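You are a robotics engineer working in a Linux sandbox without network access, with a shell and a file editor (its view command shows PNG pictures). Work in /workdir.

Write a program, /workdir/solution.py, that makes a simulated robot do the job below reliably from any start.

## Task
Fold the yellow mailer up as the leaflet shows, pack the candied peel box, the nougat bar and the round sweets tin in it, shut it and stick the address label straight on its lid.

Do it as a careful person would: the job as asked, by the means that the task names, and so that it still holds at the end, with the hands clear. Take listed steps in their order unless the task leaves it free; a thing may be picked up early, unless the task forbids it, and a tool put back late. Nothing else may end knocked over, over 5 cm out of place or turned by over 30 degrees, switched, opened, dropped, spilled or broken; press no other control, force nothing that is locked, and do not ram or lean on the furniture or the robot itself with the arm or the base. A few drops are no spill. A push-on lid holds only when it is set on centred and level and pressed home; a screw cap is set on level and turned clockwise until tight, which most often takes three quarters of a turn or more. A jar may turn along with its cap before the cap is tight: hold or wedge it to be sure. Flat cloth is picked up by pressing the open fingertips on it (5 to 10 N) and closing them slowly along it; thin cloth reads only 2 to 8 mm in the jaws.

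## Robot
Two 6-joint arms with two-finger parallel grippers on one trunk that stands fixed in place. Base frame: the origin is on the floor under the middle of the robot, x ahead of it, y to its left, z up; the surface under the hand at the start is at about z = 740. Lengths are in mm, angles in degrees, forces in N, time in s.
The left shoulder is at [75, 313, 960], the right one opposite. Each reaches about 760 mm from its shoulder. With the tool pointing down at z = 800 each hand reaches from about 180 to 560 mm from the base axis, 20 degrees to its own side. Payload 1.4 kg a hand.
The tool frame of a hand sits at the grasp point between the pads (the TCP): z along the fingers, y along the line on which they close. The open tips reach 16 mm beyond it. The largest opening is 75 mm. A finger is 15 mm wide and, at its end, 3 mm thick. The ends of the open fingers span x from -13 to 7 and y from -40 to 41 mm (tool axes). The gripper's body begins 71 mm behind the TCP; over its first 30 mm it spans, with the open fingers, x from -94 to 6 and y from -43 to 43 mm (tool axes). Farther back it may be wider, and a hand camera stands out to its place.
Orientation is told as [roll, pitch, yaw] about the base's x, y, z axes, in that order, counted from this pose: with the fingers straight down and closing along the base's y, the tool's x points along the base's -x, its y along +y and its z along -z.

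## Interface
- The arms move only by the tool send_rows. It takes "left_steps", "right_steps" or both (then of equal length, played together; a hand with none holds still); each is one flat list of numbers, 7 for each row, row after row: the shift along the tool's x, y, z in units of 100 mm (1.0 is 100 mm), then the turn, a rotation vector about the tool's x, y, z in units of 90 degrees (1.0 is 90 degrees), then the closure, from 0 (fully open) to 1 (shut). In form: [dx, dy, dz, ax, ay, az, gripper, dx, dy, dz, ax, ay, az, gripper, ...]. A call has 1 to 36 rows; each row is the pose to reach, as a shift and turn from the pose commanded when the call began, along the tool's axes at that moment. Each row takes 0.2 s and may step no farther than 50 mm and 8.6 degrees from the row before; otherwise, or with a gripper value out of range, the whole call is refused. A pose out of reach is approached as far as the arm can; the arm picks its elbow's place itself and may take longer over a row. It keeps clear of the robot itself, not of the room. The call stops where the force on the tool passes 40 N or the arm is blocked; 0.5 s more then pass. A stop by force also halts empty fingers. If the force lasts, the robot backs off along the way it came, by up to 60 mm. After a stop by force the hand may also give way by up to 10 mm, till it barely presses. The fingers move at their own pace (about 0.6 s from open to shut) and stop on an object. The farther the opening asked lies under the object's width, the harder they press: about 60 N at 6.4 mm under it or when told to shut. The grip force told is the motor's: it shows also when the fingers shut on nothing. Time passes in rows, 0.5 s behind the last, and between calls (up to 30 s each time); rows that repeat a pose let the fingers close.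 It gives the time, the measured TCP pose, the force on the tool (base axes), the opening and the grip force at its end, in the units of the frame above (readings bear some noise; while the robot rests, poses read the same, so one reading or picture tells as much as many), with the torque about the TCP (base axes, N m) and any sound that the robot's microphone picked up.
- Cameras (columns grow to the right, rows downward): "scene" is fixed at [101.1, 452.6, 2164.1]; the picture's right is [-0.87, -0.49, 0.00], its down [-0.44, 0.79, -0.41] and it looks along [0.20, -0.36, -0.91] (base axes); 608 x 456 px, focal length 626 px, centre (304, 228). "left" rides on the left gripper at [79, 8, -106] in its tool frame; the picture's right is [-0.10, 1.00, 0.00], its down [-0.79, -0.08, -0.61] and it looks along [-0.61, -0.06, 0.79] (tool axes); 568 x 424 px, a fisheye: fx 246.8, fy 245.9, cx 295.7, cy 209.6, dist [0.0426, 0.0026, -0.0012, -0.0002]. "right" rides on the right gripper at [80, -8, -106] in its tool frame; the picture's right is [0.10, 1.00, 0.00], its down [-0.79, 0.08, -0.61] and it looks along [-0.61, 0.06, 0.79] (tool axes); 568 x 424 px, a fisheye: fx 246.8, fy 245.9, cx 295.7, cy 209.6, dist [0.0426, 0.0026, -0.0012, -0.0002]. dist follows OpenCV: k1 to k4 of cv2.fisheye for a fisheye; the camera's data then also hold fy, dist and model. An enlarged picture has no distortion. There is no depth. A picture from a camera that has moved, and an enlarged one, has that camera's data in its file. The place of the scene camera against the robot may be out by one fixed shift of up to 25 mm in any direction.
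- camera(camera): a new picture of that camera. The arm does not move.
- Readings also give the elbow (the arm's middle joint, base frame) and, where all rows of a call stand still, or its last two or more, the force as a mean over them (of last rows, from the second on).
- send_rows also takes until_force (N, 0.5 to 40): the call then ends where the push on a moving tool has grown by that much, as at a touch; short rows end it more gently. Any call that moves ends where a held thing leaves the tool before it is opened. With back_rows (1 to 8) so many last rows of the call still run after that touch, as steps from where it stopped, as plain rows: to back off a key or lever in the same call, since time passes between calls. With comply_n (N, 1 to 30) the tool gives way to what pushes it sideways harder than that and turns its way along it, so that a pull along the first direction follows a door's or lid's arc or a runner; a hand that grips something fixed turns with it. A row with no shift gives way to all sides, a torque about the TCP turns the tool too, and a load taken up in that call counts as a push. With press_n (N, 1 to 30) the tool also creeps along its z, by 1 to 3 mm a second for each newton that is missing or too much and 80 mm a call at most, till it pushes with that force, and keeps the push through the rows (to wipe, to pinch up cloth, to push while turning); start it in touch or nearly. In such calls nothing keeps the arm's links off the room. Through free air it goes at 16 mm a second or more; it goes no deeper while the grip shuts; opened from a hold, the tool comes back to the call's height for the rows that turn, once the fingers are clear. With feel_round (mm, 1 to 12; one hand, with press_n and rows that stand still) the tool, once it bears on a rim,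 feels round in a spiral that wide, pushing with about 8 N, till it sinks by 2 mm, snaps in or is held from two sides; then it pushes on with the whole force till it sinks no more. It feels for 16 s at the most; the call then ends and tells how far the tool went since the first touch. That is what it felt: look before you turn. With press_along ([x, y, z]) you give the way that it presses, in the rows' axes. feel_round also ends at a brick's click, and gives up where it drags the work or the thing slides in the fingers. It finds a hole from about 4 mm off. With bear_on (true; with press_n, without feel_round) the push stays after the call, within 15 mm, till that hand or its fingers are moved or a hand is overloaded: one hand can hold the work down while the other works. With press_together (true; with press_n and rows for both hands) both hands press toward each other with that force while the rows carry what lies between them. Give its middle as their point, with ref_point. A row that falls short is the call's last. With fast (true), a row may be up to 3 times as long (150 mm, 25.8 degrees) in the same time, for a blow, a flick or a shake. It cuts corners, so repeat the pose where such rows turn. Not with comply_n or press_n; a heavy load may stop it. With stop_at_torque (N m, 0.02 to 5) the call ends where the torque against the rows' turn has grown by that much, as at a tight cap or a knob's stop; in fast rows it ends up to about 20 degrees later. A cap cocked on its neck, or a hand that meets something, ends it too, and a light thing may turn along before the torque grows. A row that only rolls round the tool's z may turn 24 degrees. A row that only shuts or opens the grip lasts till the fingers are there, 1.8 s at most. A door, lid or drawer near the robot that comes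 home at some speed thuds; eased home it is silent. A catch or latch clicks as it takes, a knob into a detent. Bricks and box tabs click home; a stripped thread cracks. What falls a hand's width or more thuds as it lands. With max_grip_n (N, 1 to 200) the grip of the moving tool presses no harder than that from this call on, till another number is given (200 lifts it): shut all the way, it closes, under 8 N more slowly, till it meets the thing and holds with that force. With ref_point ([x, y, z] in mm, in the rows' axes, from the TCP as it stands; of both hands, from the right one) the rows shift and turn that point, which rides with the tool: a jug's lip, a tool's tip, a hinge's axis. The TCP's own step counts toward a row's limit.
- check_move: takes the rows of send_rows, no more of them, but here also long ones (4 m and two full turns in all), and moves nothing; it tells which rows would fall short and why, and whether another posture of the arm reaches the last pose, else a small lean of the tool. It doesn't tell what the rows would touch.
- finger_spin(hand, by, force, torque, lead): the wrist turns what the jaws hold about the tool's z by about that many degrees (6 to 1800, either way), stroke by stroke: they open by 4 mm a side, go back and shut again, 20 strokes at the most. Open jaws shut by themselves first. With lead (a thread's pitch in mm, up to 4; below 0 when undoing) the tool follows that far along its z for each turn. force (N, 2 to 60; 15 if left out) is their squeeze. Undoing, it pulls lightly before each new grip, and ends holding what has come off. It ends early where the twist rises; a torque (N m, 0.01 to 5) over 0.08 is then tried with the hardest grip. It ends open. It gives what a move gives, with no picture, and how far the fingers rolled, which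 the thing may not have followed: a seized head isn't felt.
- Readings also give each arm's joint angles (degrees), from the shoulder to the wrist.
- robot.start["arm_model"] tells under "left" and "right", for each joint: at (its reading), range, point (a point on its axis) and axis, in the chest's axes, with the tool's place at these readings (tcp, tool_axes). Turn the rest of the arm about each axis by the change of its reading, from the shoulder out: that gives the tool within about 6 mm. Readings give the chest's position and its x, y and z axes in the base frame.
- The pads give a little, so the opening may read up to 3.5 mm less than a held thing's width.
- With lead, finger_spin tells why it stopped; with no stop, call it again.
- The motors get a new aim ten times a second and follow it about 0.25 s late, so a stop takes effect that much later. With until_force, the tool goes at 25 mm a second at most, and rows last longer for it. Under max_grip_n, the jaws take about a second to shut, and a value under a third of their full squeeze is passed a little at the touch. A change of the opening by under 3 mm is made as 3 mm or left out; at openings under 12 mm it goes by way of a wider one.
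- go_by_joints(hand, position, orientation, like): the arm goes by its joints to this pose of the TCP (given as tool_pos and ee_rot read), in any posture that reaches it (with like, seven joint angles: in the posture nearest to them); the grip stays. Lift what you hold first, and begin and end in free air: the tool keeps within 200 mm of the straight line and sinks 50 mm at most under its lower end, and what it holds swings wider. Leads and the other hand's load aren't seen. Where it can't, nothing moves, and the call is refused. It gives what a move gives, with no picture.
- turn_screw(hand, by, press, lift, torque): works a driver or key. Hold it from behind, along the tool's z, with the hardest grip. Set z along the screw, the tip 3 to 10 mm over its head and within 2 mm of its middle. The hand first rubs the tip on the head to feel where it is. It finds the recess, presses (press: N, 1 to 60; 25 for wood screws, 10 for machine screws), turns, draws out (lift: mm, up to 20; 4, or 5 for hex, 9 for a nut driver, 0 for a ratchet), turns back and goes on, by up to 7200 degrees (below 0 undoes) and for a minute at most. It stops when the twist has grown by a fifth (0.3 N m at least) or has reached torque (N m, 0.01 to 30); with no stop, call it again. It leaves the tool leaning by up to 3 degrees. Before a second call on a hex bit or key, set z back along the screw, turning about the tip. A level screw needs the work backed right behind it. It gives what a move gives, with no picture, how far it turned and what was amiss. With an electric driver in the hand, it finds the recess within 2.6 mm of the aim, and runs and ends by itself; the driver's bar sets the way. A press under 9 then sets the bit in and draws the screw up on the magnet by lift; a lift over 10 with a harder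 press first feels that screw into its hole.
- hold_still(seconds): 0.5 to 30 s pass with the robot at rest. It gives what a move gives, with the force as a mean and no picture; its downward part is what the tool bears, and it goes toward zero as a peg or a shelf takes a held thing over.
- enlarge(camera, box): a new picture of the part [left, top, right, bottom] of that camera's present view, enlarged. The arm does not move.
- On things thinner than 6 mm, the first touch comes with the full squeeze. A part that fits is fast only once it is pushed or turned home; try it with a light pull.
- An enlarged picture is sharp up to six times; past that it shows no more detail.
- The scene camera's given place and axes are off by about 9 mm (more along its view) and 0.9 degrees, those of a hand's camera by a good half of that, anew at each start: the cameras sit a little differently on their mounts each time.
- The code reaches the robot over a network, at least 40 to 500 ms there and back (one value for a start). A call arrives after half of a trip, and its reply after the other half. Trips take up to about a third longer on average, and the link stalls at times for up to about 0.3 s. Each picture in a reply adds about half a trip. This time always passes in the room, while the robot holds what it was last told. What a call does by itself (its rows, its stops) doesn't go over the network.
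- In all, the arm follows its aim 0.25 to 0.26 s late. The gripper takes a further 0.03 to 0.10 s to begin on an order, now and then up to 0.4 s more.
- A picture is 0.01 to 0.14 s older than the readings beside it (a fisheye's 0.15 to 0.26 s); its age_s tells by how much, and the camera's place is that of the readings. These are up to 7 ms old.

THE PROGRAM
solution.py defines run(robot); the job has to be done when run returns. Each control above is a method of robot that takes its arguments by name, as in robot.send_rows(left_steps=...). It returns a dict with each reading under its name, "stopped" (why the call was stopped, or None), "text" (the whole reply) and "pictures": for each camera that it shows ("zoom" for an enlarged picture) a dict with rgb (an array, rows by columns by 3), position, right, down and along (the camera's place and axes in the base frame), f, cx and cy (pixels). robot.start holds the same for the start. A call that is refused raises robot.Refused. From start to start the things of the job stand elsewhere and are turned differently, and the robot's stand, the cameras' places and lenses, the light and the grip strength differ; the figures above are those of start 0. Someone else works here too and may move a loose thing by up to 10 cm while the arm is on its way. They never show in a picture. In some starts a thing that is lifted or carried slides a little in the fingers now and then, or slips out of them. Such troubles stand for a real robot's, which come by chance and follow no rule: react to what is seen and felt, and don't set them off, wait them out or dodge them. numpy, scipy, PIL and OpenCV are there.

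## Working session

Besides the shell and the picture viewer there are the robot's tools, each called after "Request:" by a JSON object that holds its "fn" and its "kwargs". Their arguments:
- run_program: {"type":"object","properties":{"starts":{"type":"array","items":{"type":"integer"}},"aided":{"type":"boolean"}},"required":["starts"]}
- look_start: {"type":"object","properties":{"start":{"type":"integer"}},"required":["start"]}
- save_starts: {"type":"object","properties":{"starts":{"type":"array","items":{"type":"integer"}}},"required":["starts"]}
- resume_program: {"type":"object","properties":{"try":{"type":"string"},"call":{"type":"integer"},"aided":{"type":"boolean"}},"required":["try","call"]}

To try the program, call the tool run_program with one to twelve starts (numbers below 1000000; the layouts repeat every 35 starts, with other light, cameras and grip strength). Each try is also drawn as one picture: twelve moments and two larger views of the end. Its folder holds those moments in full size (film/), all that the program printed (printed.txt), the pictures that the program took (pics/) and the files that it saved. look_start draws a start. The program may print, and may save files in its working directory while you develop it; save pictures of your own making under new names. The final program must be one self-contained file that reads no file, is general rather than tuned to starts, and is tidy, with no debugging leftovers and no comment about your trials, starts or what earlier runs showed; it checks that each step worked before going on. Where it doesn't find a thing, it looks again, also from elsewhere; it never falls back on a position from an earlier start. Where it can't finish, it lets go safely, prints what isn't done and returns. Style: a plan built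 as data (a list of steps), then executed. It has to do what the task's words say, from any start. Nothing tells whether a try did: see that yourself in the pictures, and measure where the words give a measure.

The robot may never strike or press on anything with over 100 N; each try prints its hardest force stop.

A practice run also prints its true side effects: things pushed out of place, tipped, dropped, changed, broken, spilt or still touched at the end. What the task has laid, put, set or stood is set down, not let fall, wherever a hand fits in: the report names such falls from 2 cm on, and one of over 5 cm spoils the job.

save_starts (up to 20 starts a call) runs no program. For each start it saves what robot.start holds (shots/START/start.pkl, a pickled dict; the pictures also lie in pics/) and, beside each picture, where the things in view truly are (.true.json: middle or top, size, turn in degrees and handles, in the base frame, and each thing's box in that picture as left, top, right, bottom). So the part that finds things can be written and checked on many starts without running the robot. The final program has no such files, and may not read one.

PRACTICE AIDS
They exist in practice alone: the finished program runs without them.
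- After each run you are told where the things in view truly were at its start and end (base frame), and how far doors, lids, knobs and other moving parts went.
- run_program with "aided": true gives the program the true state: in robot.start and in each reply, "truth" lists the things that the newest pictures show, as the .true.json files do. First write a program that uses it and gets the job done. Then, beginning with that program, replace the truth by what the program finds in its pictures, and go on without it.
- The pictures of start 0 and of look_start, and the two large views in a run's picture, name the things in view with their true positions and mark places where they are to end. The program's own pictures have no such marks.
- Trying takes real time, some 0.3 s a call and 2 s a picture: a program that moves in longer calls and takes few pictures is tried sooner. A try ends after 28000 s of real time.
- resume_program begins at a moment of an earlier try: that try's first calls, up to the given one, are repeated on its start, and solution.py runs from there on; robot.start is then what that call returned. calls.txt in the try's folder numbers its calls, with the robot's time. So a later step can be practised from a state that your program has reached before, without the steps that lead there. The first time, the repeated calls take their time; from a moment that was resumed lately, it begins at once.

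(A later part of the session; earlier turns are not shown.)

```bash
cd /workdir; cp /tmp/sol_full.py solution.py; cat solution.py; ls dev; wc -l dev/*.py; cat dev/fake.py; cat dev/dryall.py
```

```text
import sys; sys.path.insert(0,'/workdir/dev')
from steps import *
from harness import execute
def run(robot):
    execute(robot,Rig,PLAN)
__pycache__
base.py
build.py
ctl.py
dry.py
dryall.py
drysol.py
ed.py
fake.py
fold.py
geo.py
goods.py
harness.py
kin.py
label.py
lid.py
mailer.py
offl.py
plan.py
show.py
stats.py
steps.py
things.py
vis.py
    25 dev/base.py
    41 dev/build.py
   418 dev/ctl.py
    50 dev/dry.py
    41 dev/dryall.py
    13 dev/drysol.py
     8 dev/ed.py
    31 dev/fake.py
   372 dev/fold.py
    41 dev/geo.py
   138 dev/goods.py
   121 dev/harness.py
    87 dev/kin.py
   159 dev/label.py
   187 dev/lid.py
   197 dev/mailer.py
    14 dev/offl.py
    77 dev/plan.py
    14 dev/show.py
     9 dev/stats.py
   249 dev/steps.py
   122 dev/things.py
   155 dev/vis.py
  2569 total
"""Dev only: an ideal robot whose pictures are the start's scene picture, as if painted on the table. Catches Python errors."""
import sys, pickle, os; sys.path[:0]=['/workdir/dev','/workdir']
from ctl import *
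from stats import truth
class Fake:
    class Refused(Exception): pass
    def __init__(s,n):
        s.start=pickle.load(open(f'/workdir/shots/{n}/start.pkl','rb')); s.start['truth']=list(truth(n).values()); s.now={k:v for k,v in s.start.items() if k!='pictures'}
        s.now.update(text='time_s',stopped=None); s.T={h:rigid(rpy2R(s.start[h+'_ee_rot']),s.start[h+'_tool_pos']) for h in HANDS}
        s.views={c:View(p) for c,p in s.start['pictures'].items()}; s.mount={h:inv(s.T[h])@s.views[h].told for h in HANDS}; s.q={h:arm_joints(h,s.T[h]) for h in HANDS}; s.at=dict(s.T)
    def send_rows(s,**k):
        for h in HANDS:
            if h+'_steps' in k:
                rows=np.reshape(k[h+'_steps'],(-1,7)); assert len(rows)<=36
                for r in rows:
                    T=s.T[h]@twist(r[:6]*[100,100,100,90,90,90]); q=arm_joints(h,T); s.q[h]=np.clip(s.q[h],q-FRICTION,q+FRICTION)
                s.T[h]=T; T=s.at[h]=arm_frames(h,s.q[h])[2]
                s.now.update({h+'_tool_pos':T[:3,3],h+'_ee_rot':R2rpy(T[:3,:3]),h+'_grip_width':75*(1-r[6]),h+'_joint angles':np.insert(s.q[h],2,0)})
        s.now['time_s']+=len(rows)*.2+.7
        return dict(s.now)
    def hold_still(s,seconds): s.now['time_s']+=seconds; return dict(s.now)
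    def shot(s,camera,box=None):
        v=s.views[camera]; pose=v.told if camera=='scene' else s.at[camera]@s.mount[camera]; H,W=v.rgb.shape[:2]; f,c=v.f[0],v.centre+.5
        if box is not None: k=min(W/(box[2]-box[0]),H/(box[3]-box[1])); f,c=f*k,(c-box[:2])*k; W,H=int((box[2]-box[0])*k),int((box[3]-box[1])*k)
        uu,vv=np.meshgrid(np.arange(W)+.5,np.arange(H)+.5); d=np.stack([(uu-c[0])/f,(vv-c[1])/f,1+0*uu],-1)@pose[:3,:3].T
        X=pose[:3,3]+d*((TABLE+CARD-pose[2,3])/np.minimum(d[...,2:],-1e-3)); S=s.views['scene']
        return dict(rgb=S.sample(S.rgb,S.project(X)),position=pose[:3,3],right=pose[:3,0],down=pose[:3,1],along=pose[:3,2],f=f,cx=c[0],cy=c[1])
    def camera(s,camera): return {**s.now,'pictures':{camera:s.shot(camera)}}
    def enlarge(s,camera,box): return {**s.now,'pictures':{'zoom':s.shot(camera,np.array(box))}}
if __name__=='__main__':
    os.chdir('/tmp'); import solution; solution.run(Fake(int(sys.argv[1]))); print(open('/tmp/log.txt').read()[-1500:])
"""Dev only: dry-plays the whole plan on true layouts. usage: dryall.py first last starts..."""
import sys; sys.path.insert(0,'/workdir/dev')
from dry import *
import harness
harness.note_thing = harness.note_sight = lambda *a, **k: None
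import lid; lid.printed_lid=lambda v,s:s
import fold, goods, label, steps, things
from stats import truth
def play(n, first=1, last=99, show=False):
    OV=n if isinstance(n,tuple) else None; T=truth(0 if OV else n); P=lambda name,z: flat_pose(*T[name]['centre'][:2],T[name]['yaw'],TABLE+z)
    m=T['yellow mailer']; r=Dry(*m['centre'][:2],m['yaw'],quiet=True,near=3)
    W={g.name:P(g.name,g.top) for g in (things.TIN,things.PEEL,things.NOUGAT,things.LABEL)}; W['board']=flat_pose(*T['candied peel box']['centre'][:2],T['round sweets tin']['yaw'],TABLE+9)
    r.blocks={'feeder':(W['address label']@rigid(p=[0,43,-38]),[60,59,37]),'board':(W['board']@rigid(p=[0,0,-4.5]),[75,120,4.5])}
    def find(rig,thing,side):
        rig.move(250,3,**{fold.HAND[side]:rig.route(fold.HAND[side],goods.swung(fold.HAND[side],35))}); return W[thing.name]
    def locate(rig,*s): return 1
    for mod in (fold,goods,label,steps):
        mod.find=find; mod.locate=locate; mod.spot=lambda v,t,mid,*a: W[t.name] if np.linalg.norm(W[t.name][:2,3]-mid)<5 else flat_pose(*mid,0); mod.fit_thing=lambda v,t,p,*a:(p,1.); mod.holds=lambda *a:True
        mod.fit_outline=lambda v,i,T,*a:(T,1.); mod.whiteness=lambda *a:None
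    peel=fold.peel; steps.peel=lambda *a:(peel(*a),True)[1]; label.log=lambda *a: out.append(' '.join(map(str,a)))
    r.look=r.zoom=lambda *a:None; real=r.play; out=[]
    def quick(rows,settle,options):
        r.clicks += any(x[-1].force[2] < -26 for x in rows.values())
        for h in rows: r.arm[h].goal,r.arm[h].force,r.arm[h].gap=rows[h][-1]; r.arm[h].q=arm_joints(h,r.arm[h].goal)
    steps.table_edge=lambda *a:(OV[0]-80 if OV else 200); steps.has_card=lambda *a:True; steps.sticks_out=lambda *a:False; label.label_on_lid=lambda rig:setattr(rig,'box',rig.mailer.pose) or rig.box@label.LABEL_PLACE; steps.ear_is_in=lambda *a:True; steps.log=lambda *a:None
    for k,(what,step,*args) in list(enumerate(steps.PLAN))[1:last+1]:
        def wrapped(*a):
            (real if k>=first else quick)(*a)
            for arm in r.arm.values(): arm.width=70
        r.play=wrapped; r.quiet=not(show and k>=first)
        step(r,*args)
        if k==1 and OV: r.right,r.left,r.far,r.blocks=OV[1]-305,OV[1]+280,OV[0]+301,{}; r.box=r.mailer.pose=flat_pose(OV[0]+30,OV[1],-100)
        bad=' '.join(f'{key}={v:.0f}@{w}' for key,(v,w) in sorted(r.worst.items()) if v<(8 if key!='table' else 2) and not(key=='board' and 'pick' in w))
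        if bad: out.append(f'[{k}] {bad}')
        r.worst={}
    print(n,round(r.left-r.right),f'{r.time:.0f}s',' | '.join(out))
if __name__=='__main__':
    import traceback
    for n in sys.argv[3:]:
        try: play(eval(n.rstrip('s')),int(sys.argv[1]),int(sys.argv[2]),n.endswith('s'))
        except Exception as e: print(n,'EXC',repr(e)[:70],[f'{f.name}:{f.lineno}' for f in traceback.extract_tb(e.__traceback__)[2:6]])
```

```bash
cd /workdir; cat dev/ctl.py; cat dev/harness.py; cat dev/build.py
```

```text
from vis import *
import re
from harness import note_miss, log
from collections import namedtuple
from contextlib import suppress

HANDS = ('left', 'right')
STIFFNESS = np.radians([80, 80, 80, 10, 10, 10.])      # N m a degree
FRICTION = np.array([0.3, 1.0, 0.65, 0.75, 0.6, 0.55])    # degrees by which each joint trails its order


OPEN = 75.
Way = namedtuple('Way', 'pose force gap', defaults=((0, 0, 0), None))     # where to be, how to push there, the jaws' opening


class Trouble(Exception):
    """A step that can't be carried on."""


def gravity(hand, q):
    """Torque (N m) that the arm's own weight puts on each joint."""
    P, A, T = arm_frames(hand, q)
    masses = [(1.4, (P[1] + P[2]) / 2, 1), (1.0, (P[2] + P[3]) / 2, 2), (0.4, (P[3] + P[4]) / 2, 3), (0.35, P[4], 4),
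              (0.65, apply(T, [-35, 0, -95]), 5)]
    return np.array([sum(9.81e-3 * m * ((c - P[j])[0] * A[j, 1] - (c - P[j])[1] * A[j, 0]) for m, c, k in masses if k >= j)
                     for j in range(6)])


def between(A, B, t):
    d = untwist(inv(A) @ B)
    return A @ twist(d * t)


def distance(A, B):
    d = untwist(inv(A) @ B)
    return np.linalg.norm(d[:3]), np.linalg.norm(d[3:])


TIP = np.array([0, 0, 16.])
BULK = np.array([(87, 0, -117, 26), (-44, 0, -166, 55), (-44, 0, -110, 32), *[(x, y, -64, 10) for x in (-90, 0) for y in (-55, 55)]])   # balls round a hand
DECK = np.array([(40, 0, 872), (120, 410, 22)])       # its middle and half its size


def hand_balls(gap):
    """Balls that stand for a hand with this opening, all but its fingertips."""
    edges = [(x, side * (gap + thick) / 2, z, thick / 2) for side in (-1, 1)
             for x, z, thick in ((2, -12, 8), (-31, -12, 8), (-1, -32, 15), (-52, -34, 15), (-5, -52, 25), (-45, -56, 25), (-85, -58, 25))]
    return np.vstack([BULK, edges])


def clearance(T, gap, frame, low, high):
    """How far a hand at this pose keeps from a block with these corners in that frame."""
    balls = hand_balls(gap)
    at = apply(inv(frame) @ T, balls[:, :3])
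    return float(np.min(np.linalg.norm(np.maximum(np.maximum(low - at, at - high), 0), axis=1) - balls[:, 3]))


class Arm:
    """One arm: what it reads, where its tool truly is, and what it was last told."""

    def __init__(self, hand, reply):
        self.hand = hand
        self.offset, self.flex, self.play = np.zeros(6), np.array([0, .1, .1, .8, .8, 0]), 0.25
        self.mount = np.eye(4)
        self.heading = np.zeros(6)
        self.slack, self.q = 0., None
        self.read(reply)
        self.force, self.gap, self.point = np.zeros(3), OPEN, TIP
        self.restart()

    def read(self, reply):
        self.reading = rigid(rpy2R(reply[self.hand + '_ee_rot']), reply[self.hand + '_tool_pos'])
        self.width = reply[self.hand + '_grip_width']
        q = np.delete(reply[self.hand + '_joint angles'], 2)
        fine = arm_joints(self.hand, self.reading)
        q = fine if fine is not None and np.abs(fine - q).max() < 0.3 else q
        if self.q is not None:
            self.slack = float(np.clip(self.slack + (q[0] - self.q[0]) / 0.25, -1, 1))
        self.q = q

    def restart(self):
        """After a call that was cut short, the motors aim at where the arm stands."""
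        self.force, self.heading = np.zeros(3), np.zeros(6)
        self.told, self.goal = self.reading.copy(), self.pose
        self.ordered = self.aimed = self.q.copy()

    def error(self, q, slack):
        """True joint angles less the read ones, in free air."""
        return self.offset + self.flex * gravity(self.hand, q) - np.eye(6)[0] * self.play * slack

    def torque(self, q, force):
        """What each joint has to give (N m) for this push of the tool."""
        P, A, T = arm_frames(self.hand, q)
        return np.sum(np.cross(apply(T, self.point) - P, force) * A, 1) * 1e-3

    @property
    def softness(self):
        """How far the tool gives to a push, in mm a newton."""
        levers = np.array([self.torque(self.q, way) for way in np.eye(3)])
        return np.radians(levers * (1 / STIFFNESS + self.flex)) @ levers.T * 1e3

    @property
    def lag(self):
        return apply(self.goal, self.point) - apply(self.pose, self.point)

    @property
    def pose(self):
        return arm_frames(self.hand, self.q + self.error(self.q, self.slack) - self.flex * self.torque(self.q, self.force))[2]

    @property
    def tip(self):
        return apply(self.pose, TIP)

    @property
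    def parked(self):
        return distance(self.goal, park_pose(self.hand))[0] < 15

    def margin(self, T):
        """What is left at a true pose to the nearest joint limit (degrees) or to the robot's deck (mm)."""
        q = arm_joints(self.hand, T)
        if q is None:
            return -99.
        parts = np.vstack([apply(T, BULK[:, :3]), arm_frames(self.hand, q)[0][3]])
        deck = np.linalg.norm(np.maximum(np.abs(parts - DECK[0]) - DECK[1], 0), axis=1) - np.r_[BULK[:, 3], 45]
        q = q - self.offset
        return float(min(*(np.minimum(q - LIMITS[:, 0], LIMITS[:, 1] - q) - [0, 0, 16, 0, 0, 0]), *deck))

    def orders(self, ways):
        """Poses to tell the motors, so that the tool passes these true poses and pushes with these forces."""
        out, at, heading, slack = [], self.aimed if np.linalg.norm(self.force) > 5 else self.q, self.heading, self.slack
        for T, force, _ in ways:
            true = arm_joints(self.hand, T)
            if true is None:
                raise Trouble(f'the {self.hand} arm is too short for its path')
            q = true - self.error(true, slack)
            if abs(q[0] - at[0]) > 0.3:
                slack = np.sign(q[0] - at[0])
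                q = true - self.error(true, slack)
            torque = self.torque(true, force)
            q = q + self.flex * torque
            moved = np.abs(q - at) > 0.12
            heading = np.where(moved, np.sign(q - at), heading)
            at = np.where(moved, q, at)
            order = np.clip(q + heading * FRICTION + torque / STIFFNESS, LIMITS[:, 0] + 4, LIMITS[:, 1] - 4)
            out.append(arm_frames(self.hand, order)[2])
        self.heading, self.aimed, self.ordered = heading, q, order
        return out


class Rig:
    """Both arms and the cameras."""

    def __init__(self, robot):
        self.robot, self.reply = robot, robot.start
        self.arm = {h: Arm(h, robot.start) for h in HANDS}
        self.scene = View(robot.start['pictures']['scene'])
        self.swing = {h: min((0, 25, 50), key=lambda angle: hiding(h, swung(h, angle), self.scene.pose[:3, 3])) for h in HANDS}
        self.clicks, self.why = 0, ''
        self.mailer = self.split = None                             # what is known of the mailer, and of its colour
        self.box = None                                             # the frame in which the hands work: mostly the mailer's
        self.left = self.right = self.near = self.far = None        # the room for folding

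    def take(self, reply):
        self.reply = reply
        self.clicks += sum(line.count('click') for line in reply['text'].splitlines() if line.startswith('heard'))
        for arm in self.arm.values():
            arm.read(reply)

    def wait(self, seconds):
        self.take(self.robot.hold_still(seconds=seconds))

    def move(self, speed=150., settle=0, options=None, again=8, **paths):
        """Take the tools through waypoints (one, or a list): each a true pose, or a Way."""
        dense = {}
        for h, path in paths.items():
            arm = self.arm[h]
            ways = [Way(arm.goal, arm.force, arm.gap)]
            for way in path if isinstance(path, list) else [path]:
                way = way if isinstance(way, Way) else Way(way)
                ways.append(way._replace(force=np.array(way.force, float), gap=ways[-1].gap if way.gap is None else way.gap))
            if ways[1].gap > arm.width > arm.gap:
                ways[0] = ways[0]._replace(gap=arm.width)
            costs = [max(d / speed, a / min(speed / 3, 32), np.linalg.norm(p.force - q.force) / 20, abs(p.gap - q.gap) / 100) / 0.2
                     for p, q in zip(ways, ways[1:]) for d, a in [distance(p.pose, q.pose)]]
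            dense[h] = (ways, np.r_[0, np.cumsum(np.maximum(costs, 1e-6))])
        count = max(int(np.ceil(marks[-1] - 1e-3)) for _, marks in dense.values()) or 1
        rows = {}
        for h, (ways, marks) in dense.items():
            rows[h] = []
            for t in np.interp(np.linspace(0, marks[-1], count + 1)[1:], marks, np.arange(len(ways))):
                k = min(int(t), len(ways) - 2)
                p, q, t = ways[k], ways[k + 1], t - k
                gap = p.gap + t * (q.gap - p.gap)
                rows[h].append(Way(between(p.pose, q.pose, t), p.force + t * (q.force - p.force), q.gap if gap < 12 else gap))
        rest = self.play(rows, settle, options or {})
        if rest and again > 0:
            blocked = 'passed its limit' in self.why
            self.move(min(speed, 100) / 2 if blocked else speed, settle, options, 0 if blocked else again - 1, **rest)
        elif rest:
            raise Trouble('a hand met something in its way')

    def play(self, rows, settle, options):
        """Send the rows; where a stop on force cuts them short, tell which are left."""
        told = {h: self.arm[h].orders(ways) for h, ways in rows.items()}
        last, steps = {h: self.arm[h].told for h in rows}, []
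        for k in range(len(next(iter(rows.values())))):
            n = max(int(max(d / 48, a / 8.3)) + 1 for d, a in (distance(last[h], told[h][k]) for h in rows))
            steps += [{h: (between(last[h], told[h][k], (i + 1) / n), rows[h][k].gap, k) for h in rows} for i in range(n)]
            last = {h: told[h][k] for h in rows}
        steps += [steps[-1]] * settle
        for h, ways in rows.items():
            self.arm[h].goal, self.arm[h].force, self.arm[h].gap = ways[-1]
        while steps:
            part = steps[:36]
            self.take(self.robot.send_rows(**options, **{
                h + '_steps': [float(x) for step in part for x in (*untwist(inv(self.arm[h].told) @ step[h][0]) / [100, 100, 100, 90, 90, 90],
                                                                   np.clip(1 - step[h][1] / OPEN, 0, 1))] for h in rows}))
            short = [h for h in HANDS if self.reply['stopped'] or f'{h} hand out of reach' in self.reply['text']]
            miss = re.search(r'out of reach.*?row (\d+).*?short by ([\d.]+) mm', self.reply['text'])
            if miss and float(miss[2]) < 15 and not self.reply['stopped']:
                part, short = part[:int(miss[1])], []
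            steps = steps[len(part):]
            for h in rows:
                self.arm[h].told = part[-1][h][0]
            holding = {h: Way(a.goal, a.force) for h, a in self.arm.items() if h in short and h not in rows and a.force.any()}
            for h in short:
                self.arm[h].restart()
            why = self.reply['stopped'] or ''
            row = re.search(r'row (\d+).*(passed its limit|left the tool)', why)
            if holding:
                self.move(30, **holding)
            self.why = why
            if short:
                return row and {h: rows[h][part[max(int(row[1]) - 2, 0)][h][2]:] for h in rows}

    def trim(self, hand, gain=1.):
        """In free air and at rest: learn what the motors were truly told from where the arm has got to."""
        arm = self.arm[hand]
        arm.told = arm_frames(hand, arm.ordered + gain * (arm.q - arm.aimed))[2]

    def reach(self, speed=150., within=1.5, options=None, **paths):
        """Move through free air, and correct till the fingertips are there."""
        self.move(speed, 2, options, **paths)
        paths = {h: self.arm[h].goal for h in paths}
        for _ in range(3):
            misses = {h: np.linalg.norm(self.arm[h].tip - apply(T, TIP)) for h, T in paths.items()}
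            note_miss(self, misses)
            if max(misses.values()) > max(within, 25):
                raise Trouble('a hand met something in its way')
            for h in paths:
                self.trim(h)
            paths = {h: T for h, T in paths.items() if misses[h] > within or distance(self.arm[h].pose, T)[1] > max(within, 1.5)}
            if not paths:
                return
            self.move(speed, 1, **paths)

    def route(self, hand, *poses):
        """Poses on the way through these ones, with the joints turning evenly between them."""
        joints = [arm_joints(hand, T) for T in (self.arm[hand].goal, *poses)]
        if any(q is None for q in joints):
            raise Trouble(f'the {hand} arm is too short for its path')
        return [arm_frames(hand, a + (b - a) * t)[2] for a, b in zip(joints, joints[1:]) for t in np.linspace(0, 1, 9)[1:]]

    def look(self, camera, box=None):
        """A new picture, with the camera where it truly is. A parked arm that is in the scene camera's way swings aside for it."""
        aside = [h for h in HANDS if camera == 'scene' and self.swing[h] and self.arm[h].parked]
        if aside:
            self.move(250, 2, **{h: self.route(h, swung(h, self.swing[h])) for h in aside})
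        if box is None:
            view = View(self.robot.camera(camera=camera)['pictures'][camera])
        else:
            view = View(self.robot.enlarge(camera=camera, box=[int(x) for x in box])['pictures']['zoom'])
        if aside:
            self.move(250, **{h: self.route(h, park_pose(h)) for h in aside})
        if camera == 'scene':
            view.pose = self.scene.pose.copy()
        else:
            arm = self.arm[camera]
            view.pose = arm.pose @ arm.told_mount @ arm.mount
        return view

    def zoom(self, points, margin=10):
        """The scene camera's picture of the part where these points lie."""
        px = self.scene.project(points)
        height, width = self.scene.rgb.shape[:2]
        low, high = np.clip(px.min(0) - margin, 0, [width - 40, height - 40]), np.clip(px.max(0) + margin, 40, [width, height])
        return self.look('scene', [*low, *high])


def tool_pose(tip, along, straight):
    """Tool pose with the fingertips' middle at `tip`, the fingers `along`, and their straight edge (the camera's side) toward `straight`."""
    z = np.asarray(along, float) / np.linalg.norm(along)
    x = np.asarray(straight, float) - z * (np.asarray(straight, float) @ z)
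    x /= np.linalg.norm(x)
    return rigid(np.array([x, np.cross(z, x), z]).T, np.asarray(tip, float) - 16 * z)


def park_pose(hand):
    return tool_pose([230, -470 * SIDE[hand], 960], [0, 0, -1], [-1, 0, 0])


def swung(hand, angle, reach=0., lean=0.):
    """The parking pose, turned outward round the shoulder."""
    shoulder = np.array([60, -300 * SIDE[hand], 0])
    T = hand_pose(apply(park_pose(hand), TIP) + [reach, 0, 20] - shoulder, [-1, 0, 0], -lean)
    return rigid(rot([0, 0, 1], -SIDE[hand] * angle), shoulder) @ T


def hiding(hand, T, eye):
    """How much of an arm with its tool at T lies between an eye and the middle of the table."""
< truncated lines 311-341 >
...m[h], usual + spread * part
            arm.offset, arm.flex, arm.play, arm.mount = p[:6], np.r_[0, p[6:10], 0], p[10], twist(p[11:])
        return blank @ twist([x[0] * 20, x[1] * 20, 0, 0, 0, x[2] * 1.5])

    def misfits(x):
        T, out = unpack(x), []
        for (h, q, slack, camera), load in zip(sights, loads):
            arm = rig.arm[h]
            model = arm_frames(h, q + arm.offset + arm.flex * load - np.eye(6)[0] * arm.play * slack)[2]
            out.append(untwist(inv(model) @ T @ camera @ inv(arm.told_mount @ arm.mount)))
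        return np.array(out)

    def errors(x):
        out = [np.ravel(misfits(x) / [1.2, 1.2, 1.2, .3, .3, .3]), x]
        for h, view, points, px in tips:
            arm = rig.arm[h]
            out.append(np.ravel(view.project(points, arm.told_mount @ arm.mount) - px) / 1.)
        return np.concatenate(out)

    x = least_squares(errors, np.zeros(3 + 2 * len(usual)), loss='soft_l1', f_scale=2., max_nfev=12).x
    return unpack(x), np.linalg.norm(misfits(x)[:, :3], axis=1)


def survey(rig):
    """Find the flat blank, and use it as a target to calibrate the arms and the cameras; tells whether it lay still and was seen well."""
    rig.reach(220, 30, **{h: park_pose(h) for h in HANDS})
    view = rig.look('scene')
    blank, score = find_blank(view)
    rig.scene.pose = fit_camera(view, blank, (8, 4, 2))[0]
    view = rig.zoom(apply(blank, BLANK))
    rig.scene.pose, _, met = fit_camera(view, blank, (6, 3, 2))
    sights, tips = [], []
    for h in HANDS:
        arm, closeups = rig.arm[h], []
        for T in survey_poses(arm, blank):
            rig.move(220, 4, **{h: T})
            raw = View(rig.robot.camera(camera=h)['pictures'][h])
            arm.told_mount = inv(arm.reading) @ raw.told
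            pose, misfit, seen = fit_camera(raw, blank, (40, 25, 12, 6, 3, 2))
            if seen.sum() > 70 and np.median(np.abs(misfit)) < 0.7:
                sights.append((h, arm.q.copy(), arm.slack, inv(blank) @ pose))
            if len(closeups) < 3:
                closeups.append(View(rig.robot.enlarge(camera=h, box=[206, 130, 386, 260])['pictures']['zoom']))
        close = closeups[0]
        close.pose, close.bright = arm.told_mount, np.max([c.bright for c in closeups], 0)
        found = fingertips(close, np.eye(4), arm.width)
        if found:
            tips.append((h, close, *found))
        rig.trim(h)
        rig.move(220, **{h: [rigid(p=[0, 0, 40]) @ between(arm.goal, park_pose(h), 0.4), park_pose(h)]})
    view = rig.zoom(apply(blank, BLANK))
    pose, _, still = fit_camera(view, blank, (6, 3, 2))
    shift = np.abs(view.project(apply(blank, BLANK), pose) - view.project(apply(blank, BLANK))).max()
    log('survey', score, met.sum(), still.sum(), shift, len(sights))
    if shift > 3 or still.sum() < 0.7 * met.sum() or min(sum(s[0] == h for s in sights) for h in HANDS) < 3:
        return False
    placed, misfit = calibrate(rig, blank, sights, tips)
    if misfit.max() > 12:
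        placed, misfit = calibrate(rig, blank, [sight for sight, off in zip(sights, misfit) if off < 12], tips)
    rig.scene.pose = placed @ inv(blank) @ rig.scene.pose
    for arm in rig.arm.values():
        arm.goal = arm.pose
    rig.box = placed
    rig.debug = dict(sights=sights, tips=[(h, a, b) for h, _, a, b in tips], misfit=misfit)
    return True


def hand_pose(tip, straight, u=0., v=0., point=TIP):
    """Tool pose with its `point` at `tip` and its body leaning by these angles toward +u and +v."""
    T = tool_pose(tip, [-np.tan(np.radians(u)), -np.tan(np.radians(v)), -1], straight)
    return T @ rigid(p=TIP - np.asarray(point))


def aim(tip, side, lean, azimuth=0., roll=0., point=TIP):
    """Tool pose with its `point` at `tip`, leaning toward that side (1: +u) and from there by `azimuth` toward +v; its camera is toward
    the robot, and `roll` turns the camera up."""
    R = rot([0, 0, side], azimuth) @ rot([0, side, 0], lean) @ rot([0, 0, -side], roll)
    return tool_pose(tip, R @ [0, 0, -1], R @ [0, -1, 0]) @ rigid(p=TIP - np.asarray(point))
"""Dev only: logs calls, saves the rig's state after each step so a try can be resumed."""
import pickle, os, glob, time, traceback, numpy as np
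np.set_printoptions(suppress=True, linewidth=220, precision=1)
LOG = None; FINE = False
def log(*a):
    print(*a, file=LOG, flush=True)
SHORT = {'front wall':'F','back wall':'B','right front ear':'rfe','left front ear':'lfe','right back ear':'rbe','left back ear':'lbe','right outer wall':'rO','left outer wall':'lO',
 'right wall top':'rT','left wall top':'lT','right inner wall':'rI','left inner wall':'lI','right lid wing':'rW','left lid wing':'lW'}
def angles(truth):
    out = []
    for t in truth or []:
        n = t['name'].replace('yellow mailer ', '')
        if 'now' in t and abs(t['now']) > 1.6: out.append(f"{SHORT.get(n, n)}={t['now']:.{int(abs(t['now'])<10 or FINE)}f}")
        if t['name'] == 'yellow mailer': out.append(f"box={t['centre'][0]:.0f},{t['centre'][1]:.0f},{t['yaw']:.0f},t{t['tilt']}")
    return ' '.join(sorted(out))
class Spy:
    def __init__(s, robot, n=0):
        s._r, s.n, s.start, s.Refused, s.truth, s.t = robot, n, robot.start, robot.Refused, robot.start.get('truth'), 0
    def __getattr__(s, name):
        f = getattr(s._r, name)
        def call(**kw):
            s.n += 1
            r = f(**kw)
            s.truth = r.get('truth', s.truth); s.t = r.get('time_s', s.t)
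            extra = [l for l in r['text'].split('\n') if not l.startswith(('time_s', 'left_', 'right_', 'chest', 'left joints', 'right joints', 'taken')) and 'times; it has' not in l and not l.startswith(('stops so far', 'stopped in row'))]
            if extra or r['stopped']: log(f'   !{s.n} {name}', r['stopped'], extra)
            return r
        return call
def start(robot, Rig, state=None):
    global LOG
    LOG = open('log.txt', 'w')
    if state:
        run, n = state
        rig = pickle.load(open(glob.glob(f'/workdir/runs/{run}*/state_{n}.pkl')[0], 'rb'))
        rig.robot = Spy(robot, n); rig.__dict__.setdefault('clicks', 0); rig.__dict__.setdefault('swing', dict(left=0, right=0))
        for a in rig.arm.values(): a.__dict__.setdefault('point', np.array([0, 0, 16.])); a.__dict__.setdefault('gap', 75 * (1 - a.__dict__.get('grip', 0)))
    else:
        rig = Rig(Spy(robot))
    return rig
def save(rig, name=''):
    spy = rig.robot; rig.robot = None; reply = rig.reply
    rig.reply = {k: v for k, v in reply.items() if k not in ('pictures', 'truth')}
    rig.view = rig.votes = None
    pickle.dump(rig, open(f'state_{spy.n}.pkl', 'wb')); rig.robot = spy
    log(f'== {name} call {spy.n} t={spy.t}', angles(spy.truth))
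def note(rig, name='', hands=('left', 'right')):
    B = np.linalg.inv(rig.box); s = ''
    for h in hands:
        a = rig.arm[h]; p = B @ a.pose; g = B @ a.goal; tip = (p[:3, :3] @ a.point + p[:3, 3]).round(); lean = np.degrees(np.arctan2(-p[:2, 2], -p[2, 2]))
        V = lambda x: ','.join(f'{k:.0f}' for k in x)
        s += f" {h[0]}:({V(tip)}) e({V(tip - (g[:3, 3] + g[:3, :3] @ a.point))}) L({V(lean)}) w{a.width:.1f} f{np.linalg.norm(rig.reply[h + '_force']):.0f}"
    log(f'{rig.robot.n} {name}{s} |', angles(rig.robot.truth), true_thing(rig, rig.watch) if getattr(rig, 'watch', None) else '')
DATA = []
def record(rig):
    r = rig.reply
    DATA.append({h: dict(told=a.told.copy(), q=a.q.copy(), F=r.get(h + '_mean force', r[h + '_force']), M=r[h + '_wrist_torque']) for h, a in rig.arm.items()})
    pickle.dump(DATA, open('data.pkl', 'wb'))
def snap(rig, name, half=200, centre=(0, 40, 40), hands=()):
    import cv2
    from kin import apply
    c = np.array(centre); 
    v = rig.zoom(apply(rig.box, [c + [a * half, b * half * .8, 0] for a in (-1, 1) for b in (-1, 1)]), 0)
    ims = [v.rgb] + [cv2.resize(rig.look(h).rgb, (611, 456)) for h in hands]
    im = np.ascontiguousarray(np.hstack(ims)[:, :, ::-1]); cv2.putText(im, f'{rig.robot.n} {name}', (5, 18), 0, .6, (255, 255, 255), 2)
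    cv2.imwrite(f'snap_{rig.robot.n:04d}.png', im)
    note(rig, name)
def overlay(rig, name='', hands=()):
    import cv2
    v, m = rig.view, rig.mailer
    im = np.ascontiguousarray(v.rgb[:, :, ::-1]).copy()
    for c in m.corners(m.state, v.pose[:3, 3]): cv2.polylines(im, [np.round(v.project(c) * 16).astype(np.int32)], True, (255, 60, 0), 1, cv2.LINE_AA, 4)
    im = np.hstack([cv2.resize(im, (608, 456))] + [cv2.resize(rig.look(h).rgb[:, :, ::-1], (611, 456)) for h in hands])
    cv2.putText(im, f'{rig.robot.n} {name}', (5, 18), 0, .6, (255, 255, 255), 2)
    cv2.imwrite(f'snap_{rig.robot.n:04d}.png', im)
def seen(rig, name='', pic=True, hands=(), **spans):
    from mailer import locate
    t = time.process_time(); q = locate(rig, **spans); s = rig.mailer.state
    log(f'{rig.robot.n} SEE {name} {q} {time.process_time()-t:.1f}s', ' '.join(f'{k}={s[k]:.1f}' for k in ['x', 'y', 'yaw', *spans]), '|', angles(rig.robot.truth))
    if pic: overlay(rig, name, hands)
def attach(rig):
    from mailer import Mailer, colour_split
    from kin import apply
    rig.mailer = Mailer(rig.box)
    rig.split = colour_split(rig.zoom(np.vstack(rig.mailer.corners(rig.mailer.state)), 14), rig.mailer); log('split', rig.split)

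def note_sight(rig, spans, share):
    s = rig.mailer.state
    log(f'{rig.robot.n} SEE {share:.2f}', ' '.join(f'{k}={s[k]:.0f}' for k in ['x', 'y', 'yaw', *spans]), '|', angles(rig.robot.truth))
    v = rig.view; pickle.dump((dict(rgb=v.rgb, pose=v.pose, f=v.f, centre=v.centre, dist=v.dist), dict(s), spans, rig.split, rig.robot.truth), open(f'see_{rig.robot.n:04d}.pkl', 'wb'))
def true_thing(rig, name):
    return ' '.join(f"{t['centre'][0]:.0f},{t['centre'][1]:.0f},{t['foot_top_z'][0]:.0f}-{t['foot_top_z'][1]:.0f},y{t['yaw']:.0f},t{t['tilt']}" for t in rig.robot.truth or [] if t['name'].endswith(name) and 'foot_top_z' in t)
def note_thing(rig, what, thing, pose, likeness):
    rig.watch = thing.name
    log(f'{rig.robot.n} THING {what} {thing.name[-6:]} {likeness:.2f}', ','.join(f'{x:.0f}' for x in (*pose[:3, 3], np.degrees(np.arctan2(pose[1, 0], pose[0, 0])))), '|', true_thing(rig, thing.name))
def execute(robot, Rig, PLAN, state=None, stop=99, tries=4, before=None):
    rig = start(robot, Rig, state); rig.__dict__.setdefault('done', 0)
    try:
        if before: before(rig)
        for k in range(rig.done, min(len(PLAN), stop)):
            what, step, *args = PLAN[k]
            import steps; steps.carry_out(rig, step, args, tries)
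            rig.done = k + 1; rig.watch = None; save(rig, f'{k} {what}')
        print('all done')
    except Exception as e:
        log('FAILED', rig.done, traceback.format_exc()); print('stopped', rig.done, repr(e)[:100]); save(rig, 'stopped'); import steps; steps.let_go(rig)
    return rig
def find_state(robot, prefix):
    """The saved state of that run which belongs to the moment where this resumed try begins."""
    import re
    best = (9, None)
    for f in glob.glob(f'/workdir/runs/{prefix}*/log.txt'):
        for n, t in re.findall(r'^== .*call (\d+) t=([\d.]+)', open(f).read(), re.M):
            if abs(float(t) - robot.start['time_s']) < 8:
                old = pickle.load(open(f.replace('log.txt', f'state_{n}.pkl'), 'rb'))
                d = sum(np.abs(np.array(old.reply[h + '_joint angles']) - robot.start[h + '_joint angles']).sum() for h in ('left', 'right')) + abs(float(t) - robot.start['time_s'])
                best = min(best, (d, (f.split('/')[-2], int(n))))
    return best[1]
def note_miss(rig, misses):
    if LOG and max(misses.values()) > 13: log(f'   miss {rig.robot.n}', {h: rig.arm[h].lag.round() for h in misses})
def keep_view(rig, v, name):
    pickle.dump((dict(rgb=v.rgb, pose=v.pose, f=v.f, centre=v.centre, dist=v.dist), dict(rig.mailer.state), {}, rig.split, rig.robot.truth), open(f'view_{rig.robot.n:04d}_{name}.pkl', 'wb'))
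"""Dev only: assembles the self-contained program into /workdir/final.py."""
import re, ast
PARTS = [('kin', 'Geometry and the arms\' kinematics'), ('vis', 'Pictures, and the flat blank in them'), ('ctl', 'Moving the soft arms, and calibrating them'),
         ('mailer', 'Seeing the mailer as it is folded'), ('things', 'Seeing the goods and the label'), ('fold', 'Folding the tray'), ('goods', 'Packing'),
         ('lid', 'Shutting the lid'), ('label', 'Labelling'), ('steps', 'The plan')]
HEAD = '''"""Fold the yellow mailer, pack the three goods, shut the lid and stick the address label on it.

The job is the list PLAN at the end of this file. Each step tells whether it worked, and is tried again where it did not.
Places on the mailer are told in its own frame: u to the right, v away from the robot and z up, from the middle of its base.
`side` is 1 for the right hand or half, and -1 for the left. Lengths are in mm, angles in degrees and forces in N.
"""
import re
from collections import namedtuple
from contextlib import suppress

import cv2
import numpy as np
from scipy.optimize import least_squares
from scipy.spatial.transform import Rotation as Rot
'''
out = HEAD
for name, title in PARTS:
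    lines = []
    for l in open(f'/workdir/dev/{name}.py').read().split('\n'):
        if re.match(r'(from|import) ', l) or re.match(r'\s*(note\w*|log)\(|\s*rig\.(debug|view) =', l): continue
        lines.append(re.sub(r'; note\(.*$', '', l))
    out += f'\n\n# ---- {title} ----\n\n' + '\n'.join(lines).strip('\n') + '\n'
open('/workdir/final.py', 'w').write(out)
tree = ast.parse(out)
used = [n.id for n in ast.walk(tree) if isinstance(n, ast.Name) and isinstance(n.ctx, ast.Load)] + [n.attr for n in ast.walk(tree) if isinstance(n, ast.Attribute) and isinstance(n.ctx, ast.Load)]
tops = [n.name for n in tree.body if isinstance(n, (ast.FunctionDef, ast.ClassDef))] + [t.id for n in tree.body if isinstance(n, ast.Assign) for x in n.targets for t in ast.walk(x) if isinstance(t, ast.Name)]
print('lines', out.count('\n'), 'long', sum(len(l) > 150 for l in out.split('\n')), 'twice', {t for t in tops if tops.count(t) > 1})
print('unused', [n for n in tops + [n.name for n in ast.walk(tree) if isinstance(n, ast.FunctionDef)] if n not in used and n not in ('run', '__init__')])
import builtins
for f in ast.walk(tree):
    if isinstance(f, ast.FunctionDef):
        st = {n.id for n in ast.walk(f) if isinstance(n, ast.Name) and isinstance(n.ctx, ast.Store)} | {a.arg for a in f.args.args}
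        ld = {n.id for n in ast.walk(f) if isinstance(n, ast.Name) and isinstance(n.ctx, ast.Load)}
        if st - ld - {'_', 'self'}: print(' idle', f.name, st - ld - {'_', 'self'})
known = {n.id for n in ast.walk(tree) if isinstance(n, ast.Name) and isinstance(n.ctx, ast.Store)} | {n.arg for n in ast.walk(tree) if isinstance(n, ast.arg)} | {n.name for n in ast.walk(tree) if isinstance(n, (ast.FunctionDef, ast.ClassDef, ast.ExceptHandler))} | set(dir(builtins)) | {a.asname or a.name for a in ast.walk(tree) if isinstance(a, ast.alias)}
print('unknown', {n.id for n in ast.walk(tree) if isinstance(n, ast.Name)} - known)
```

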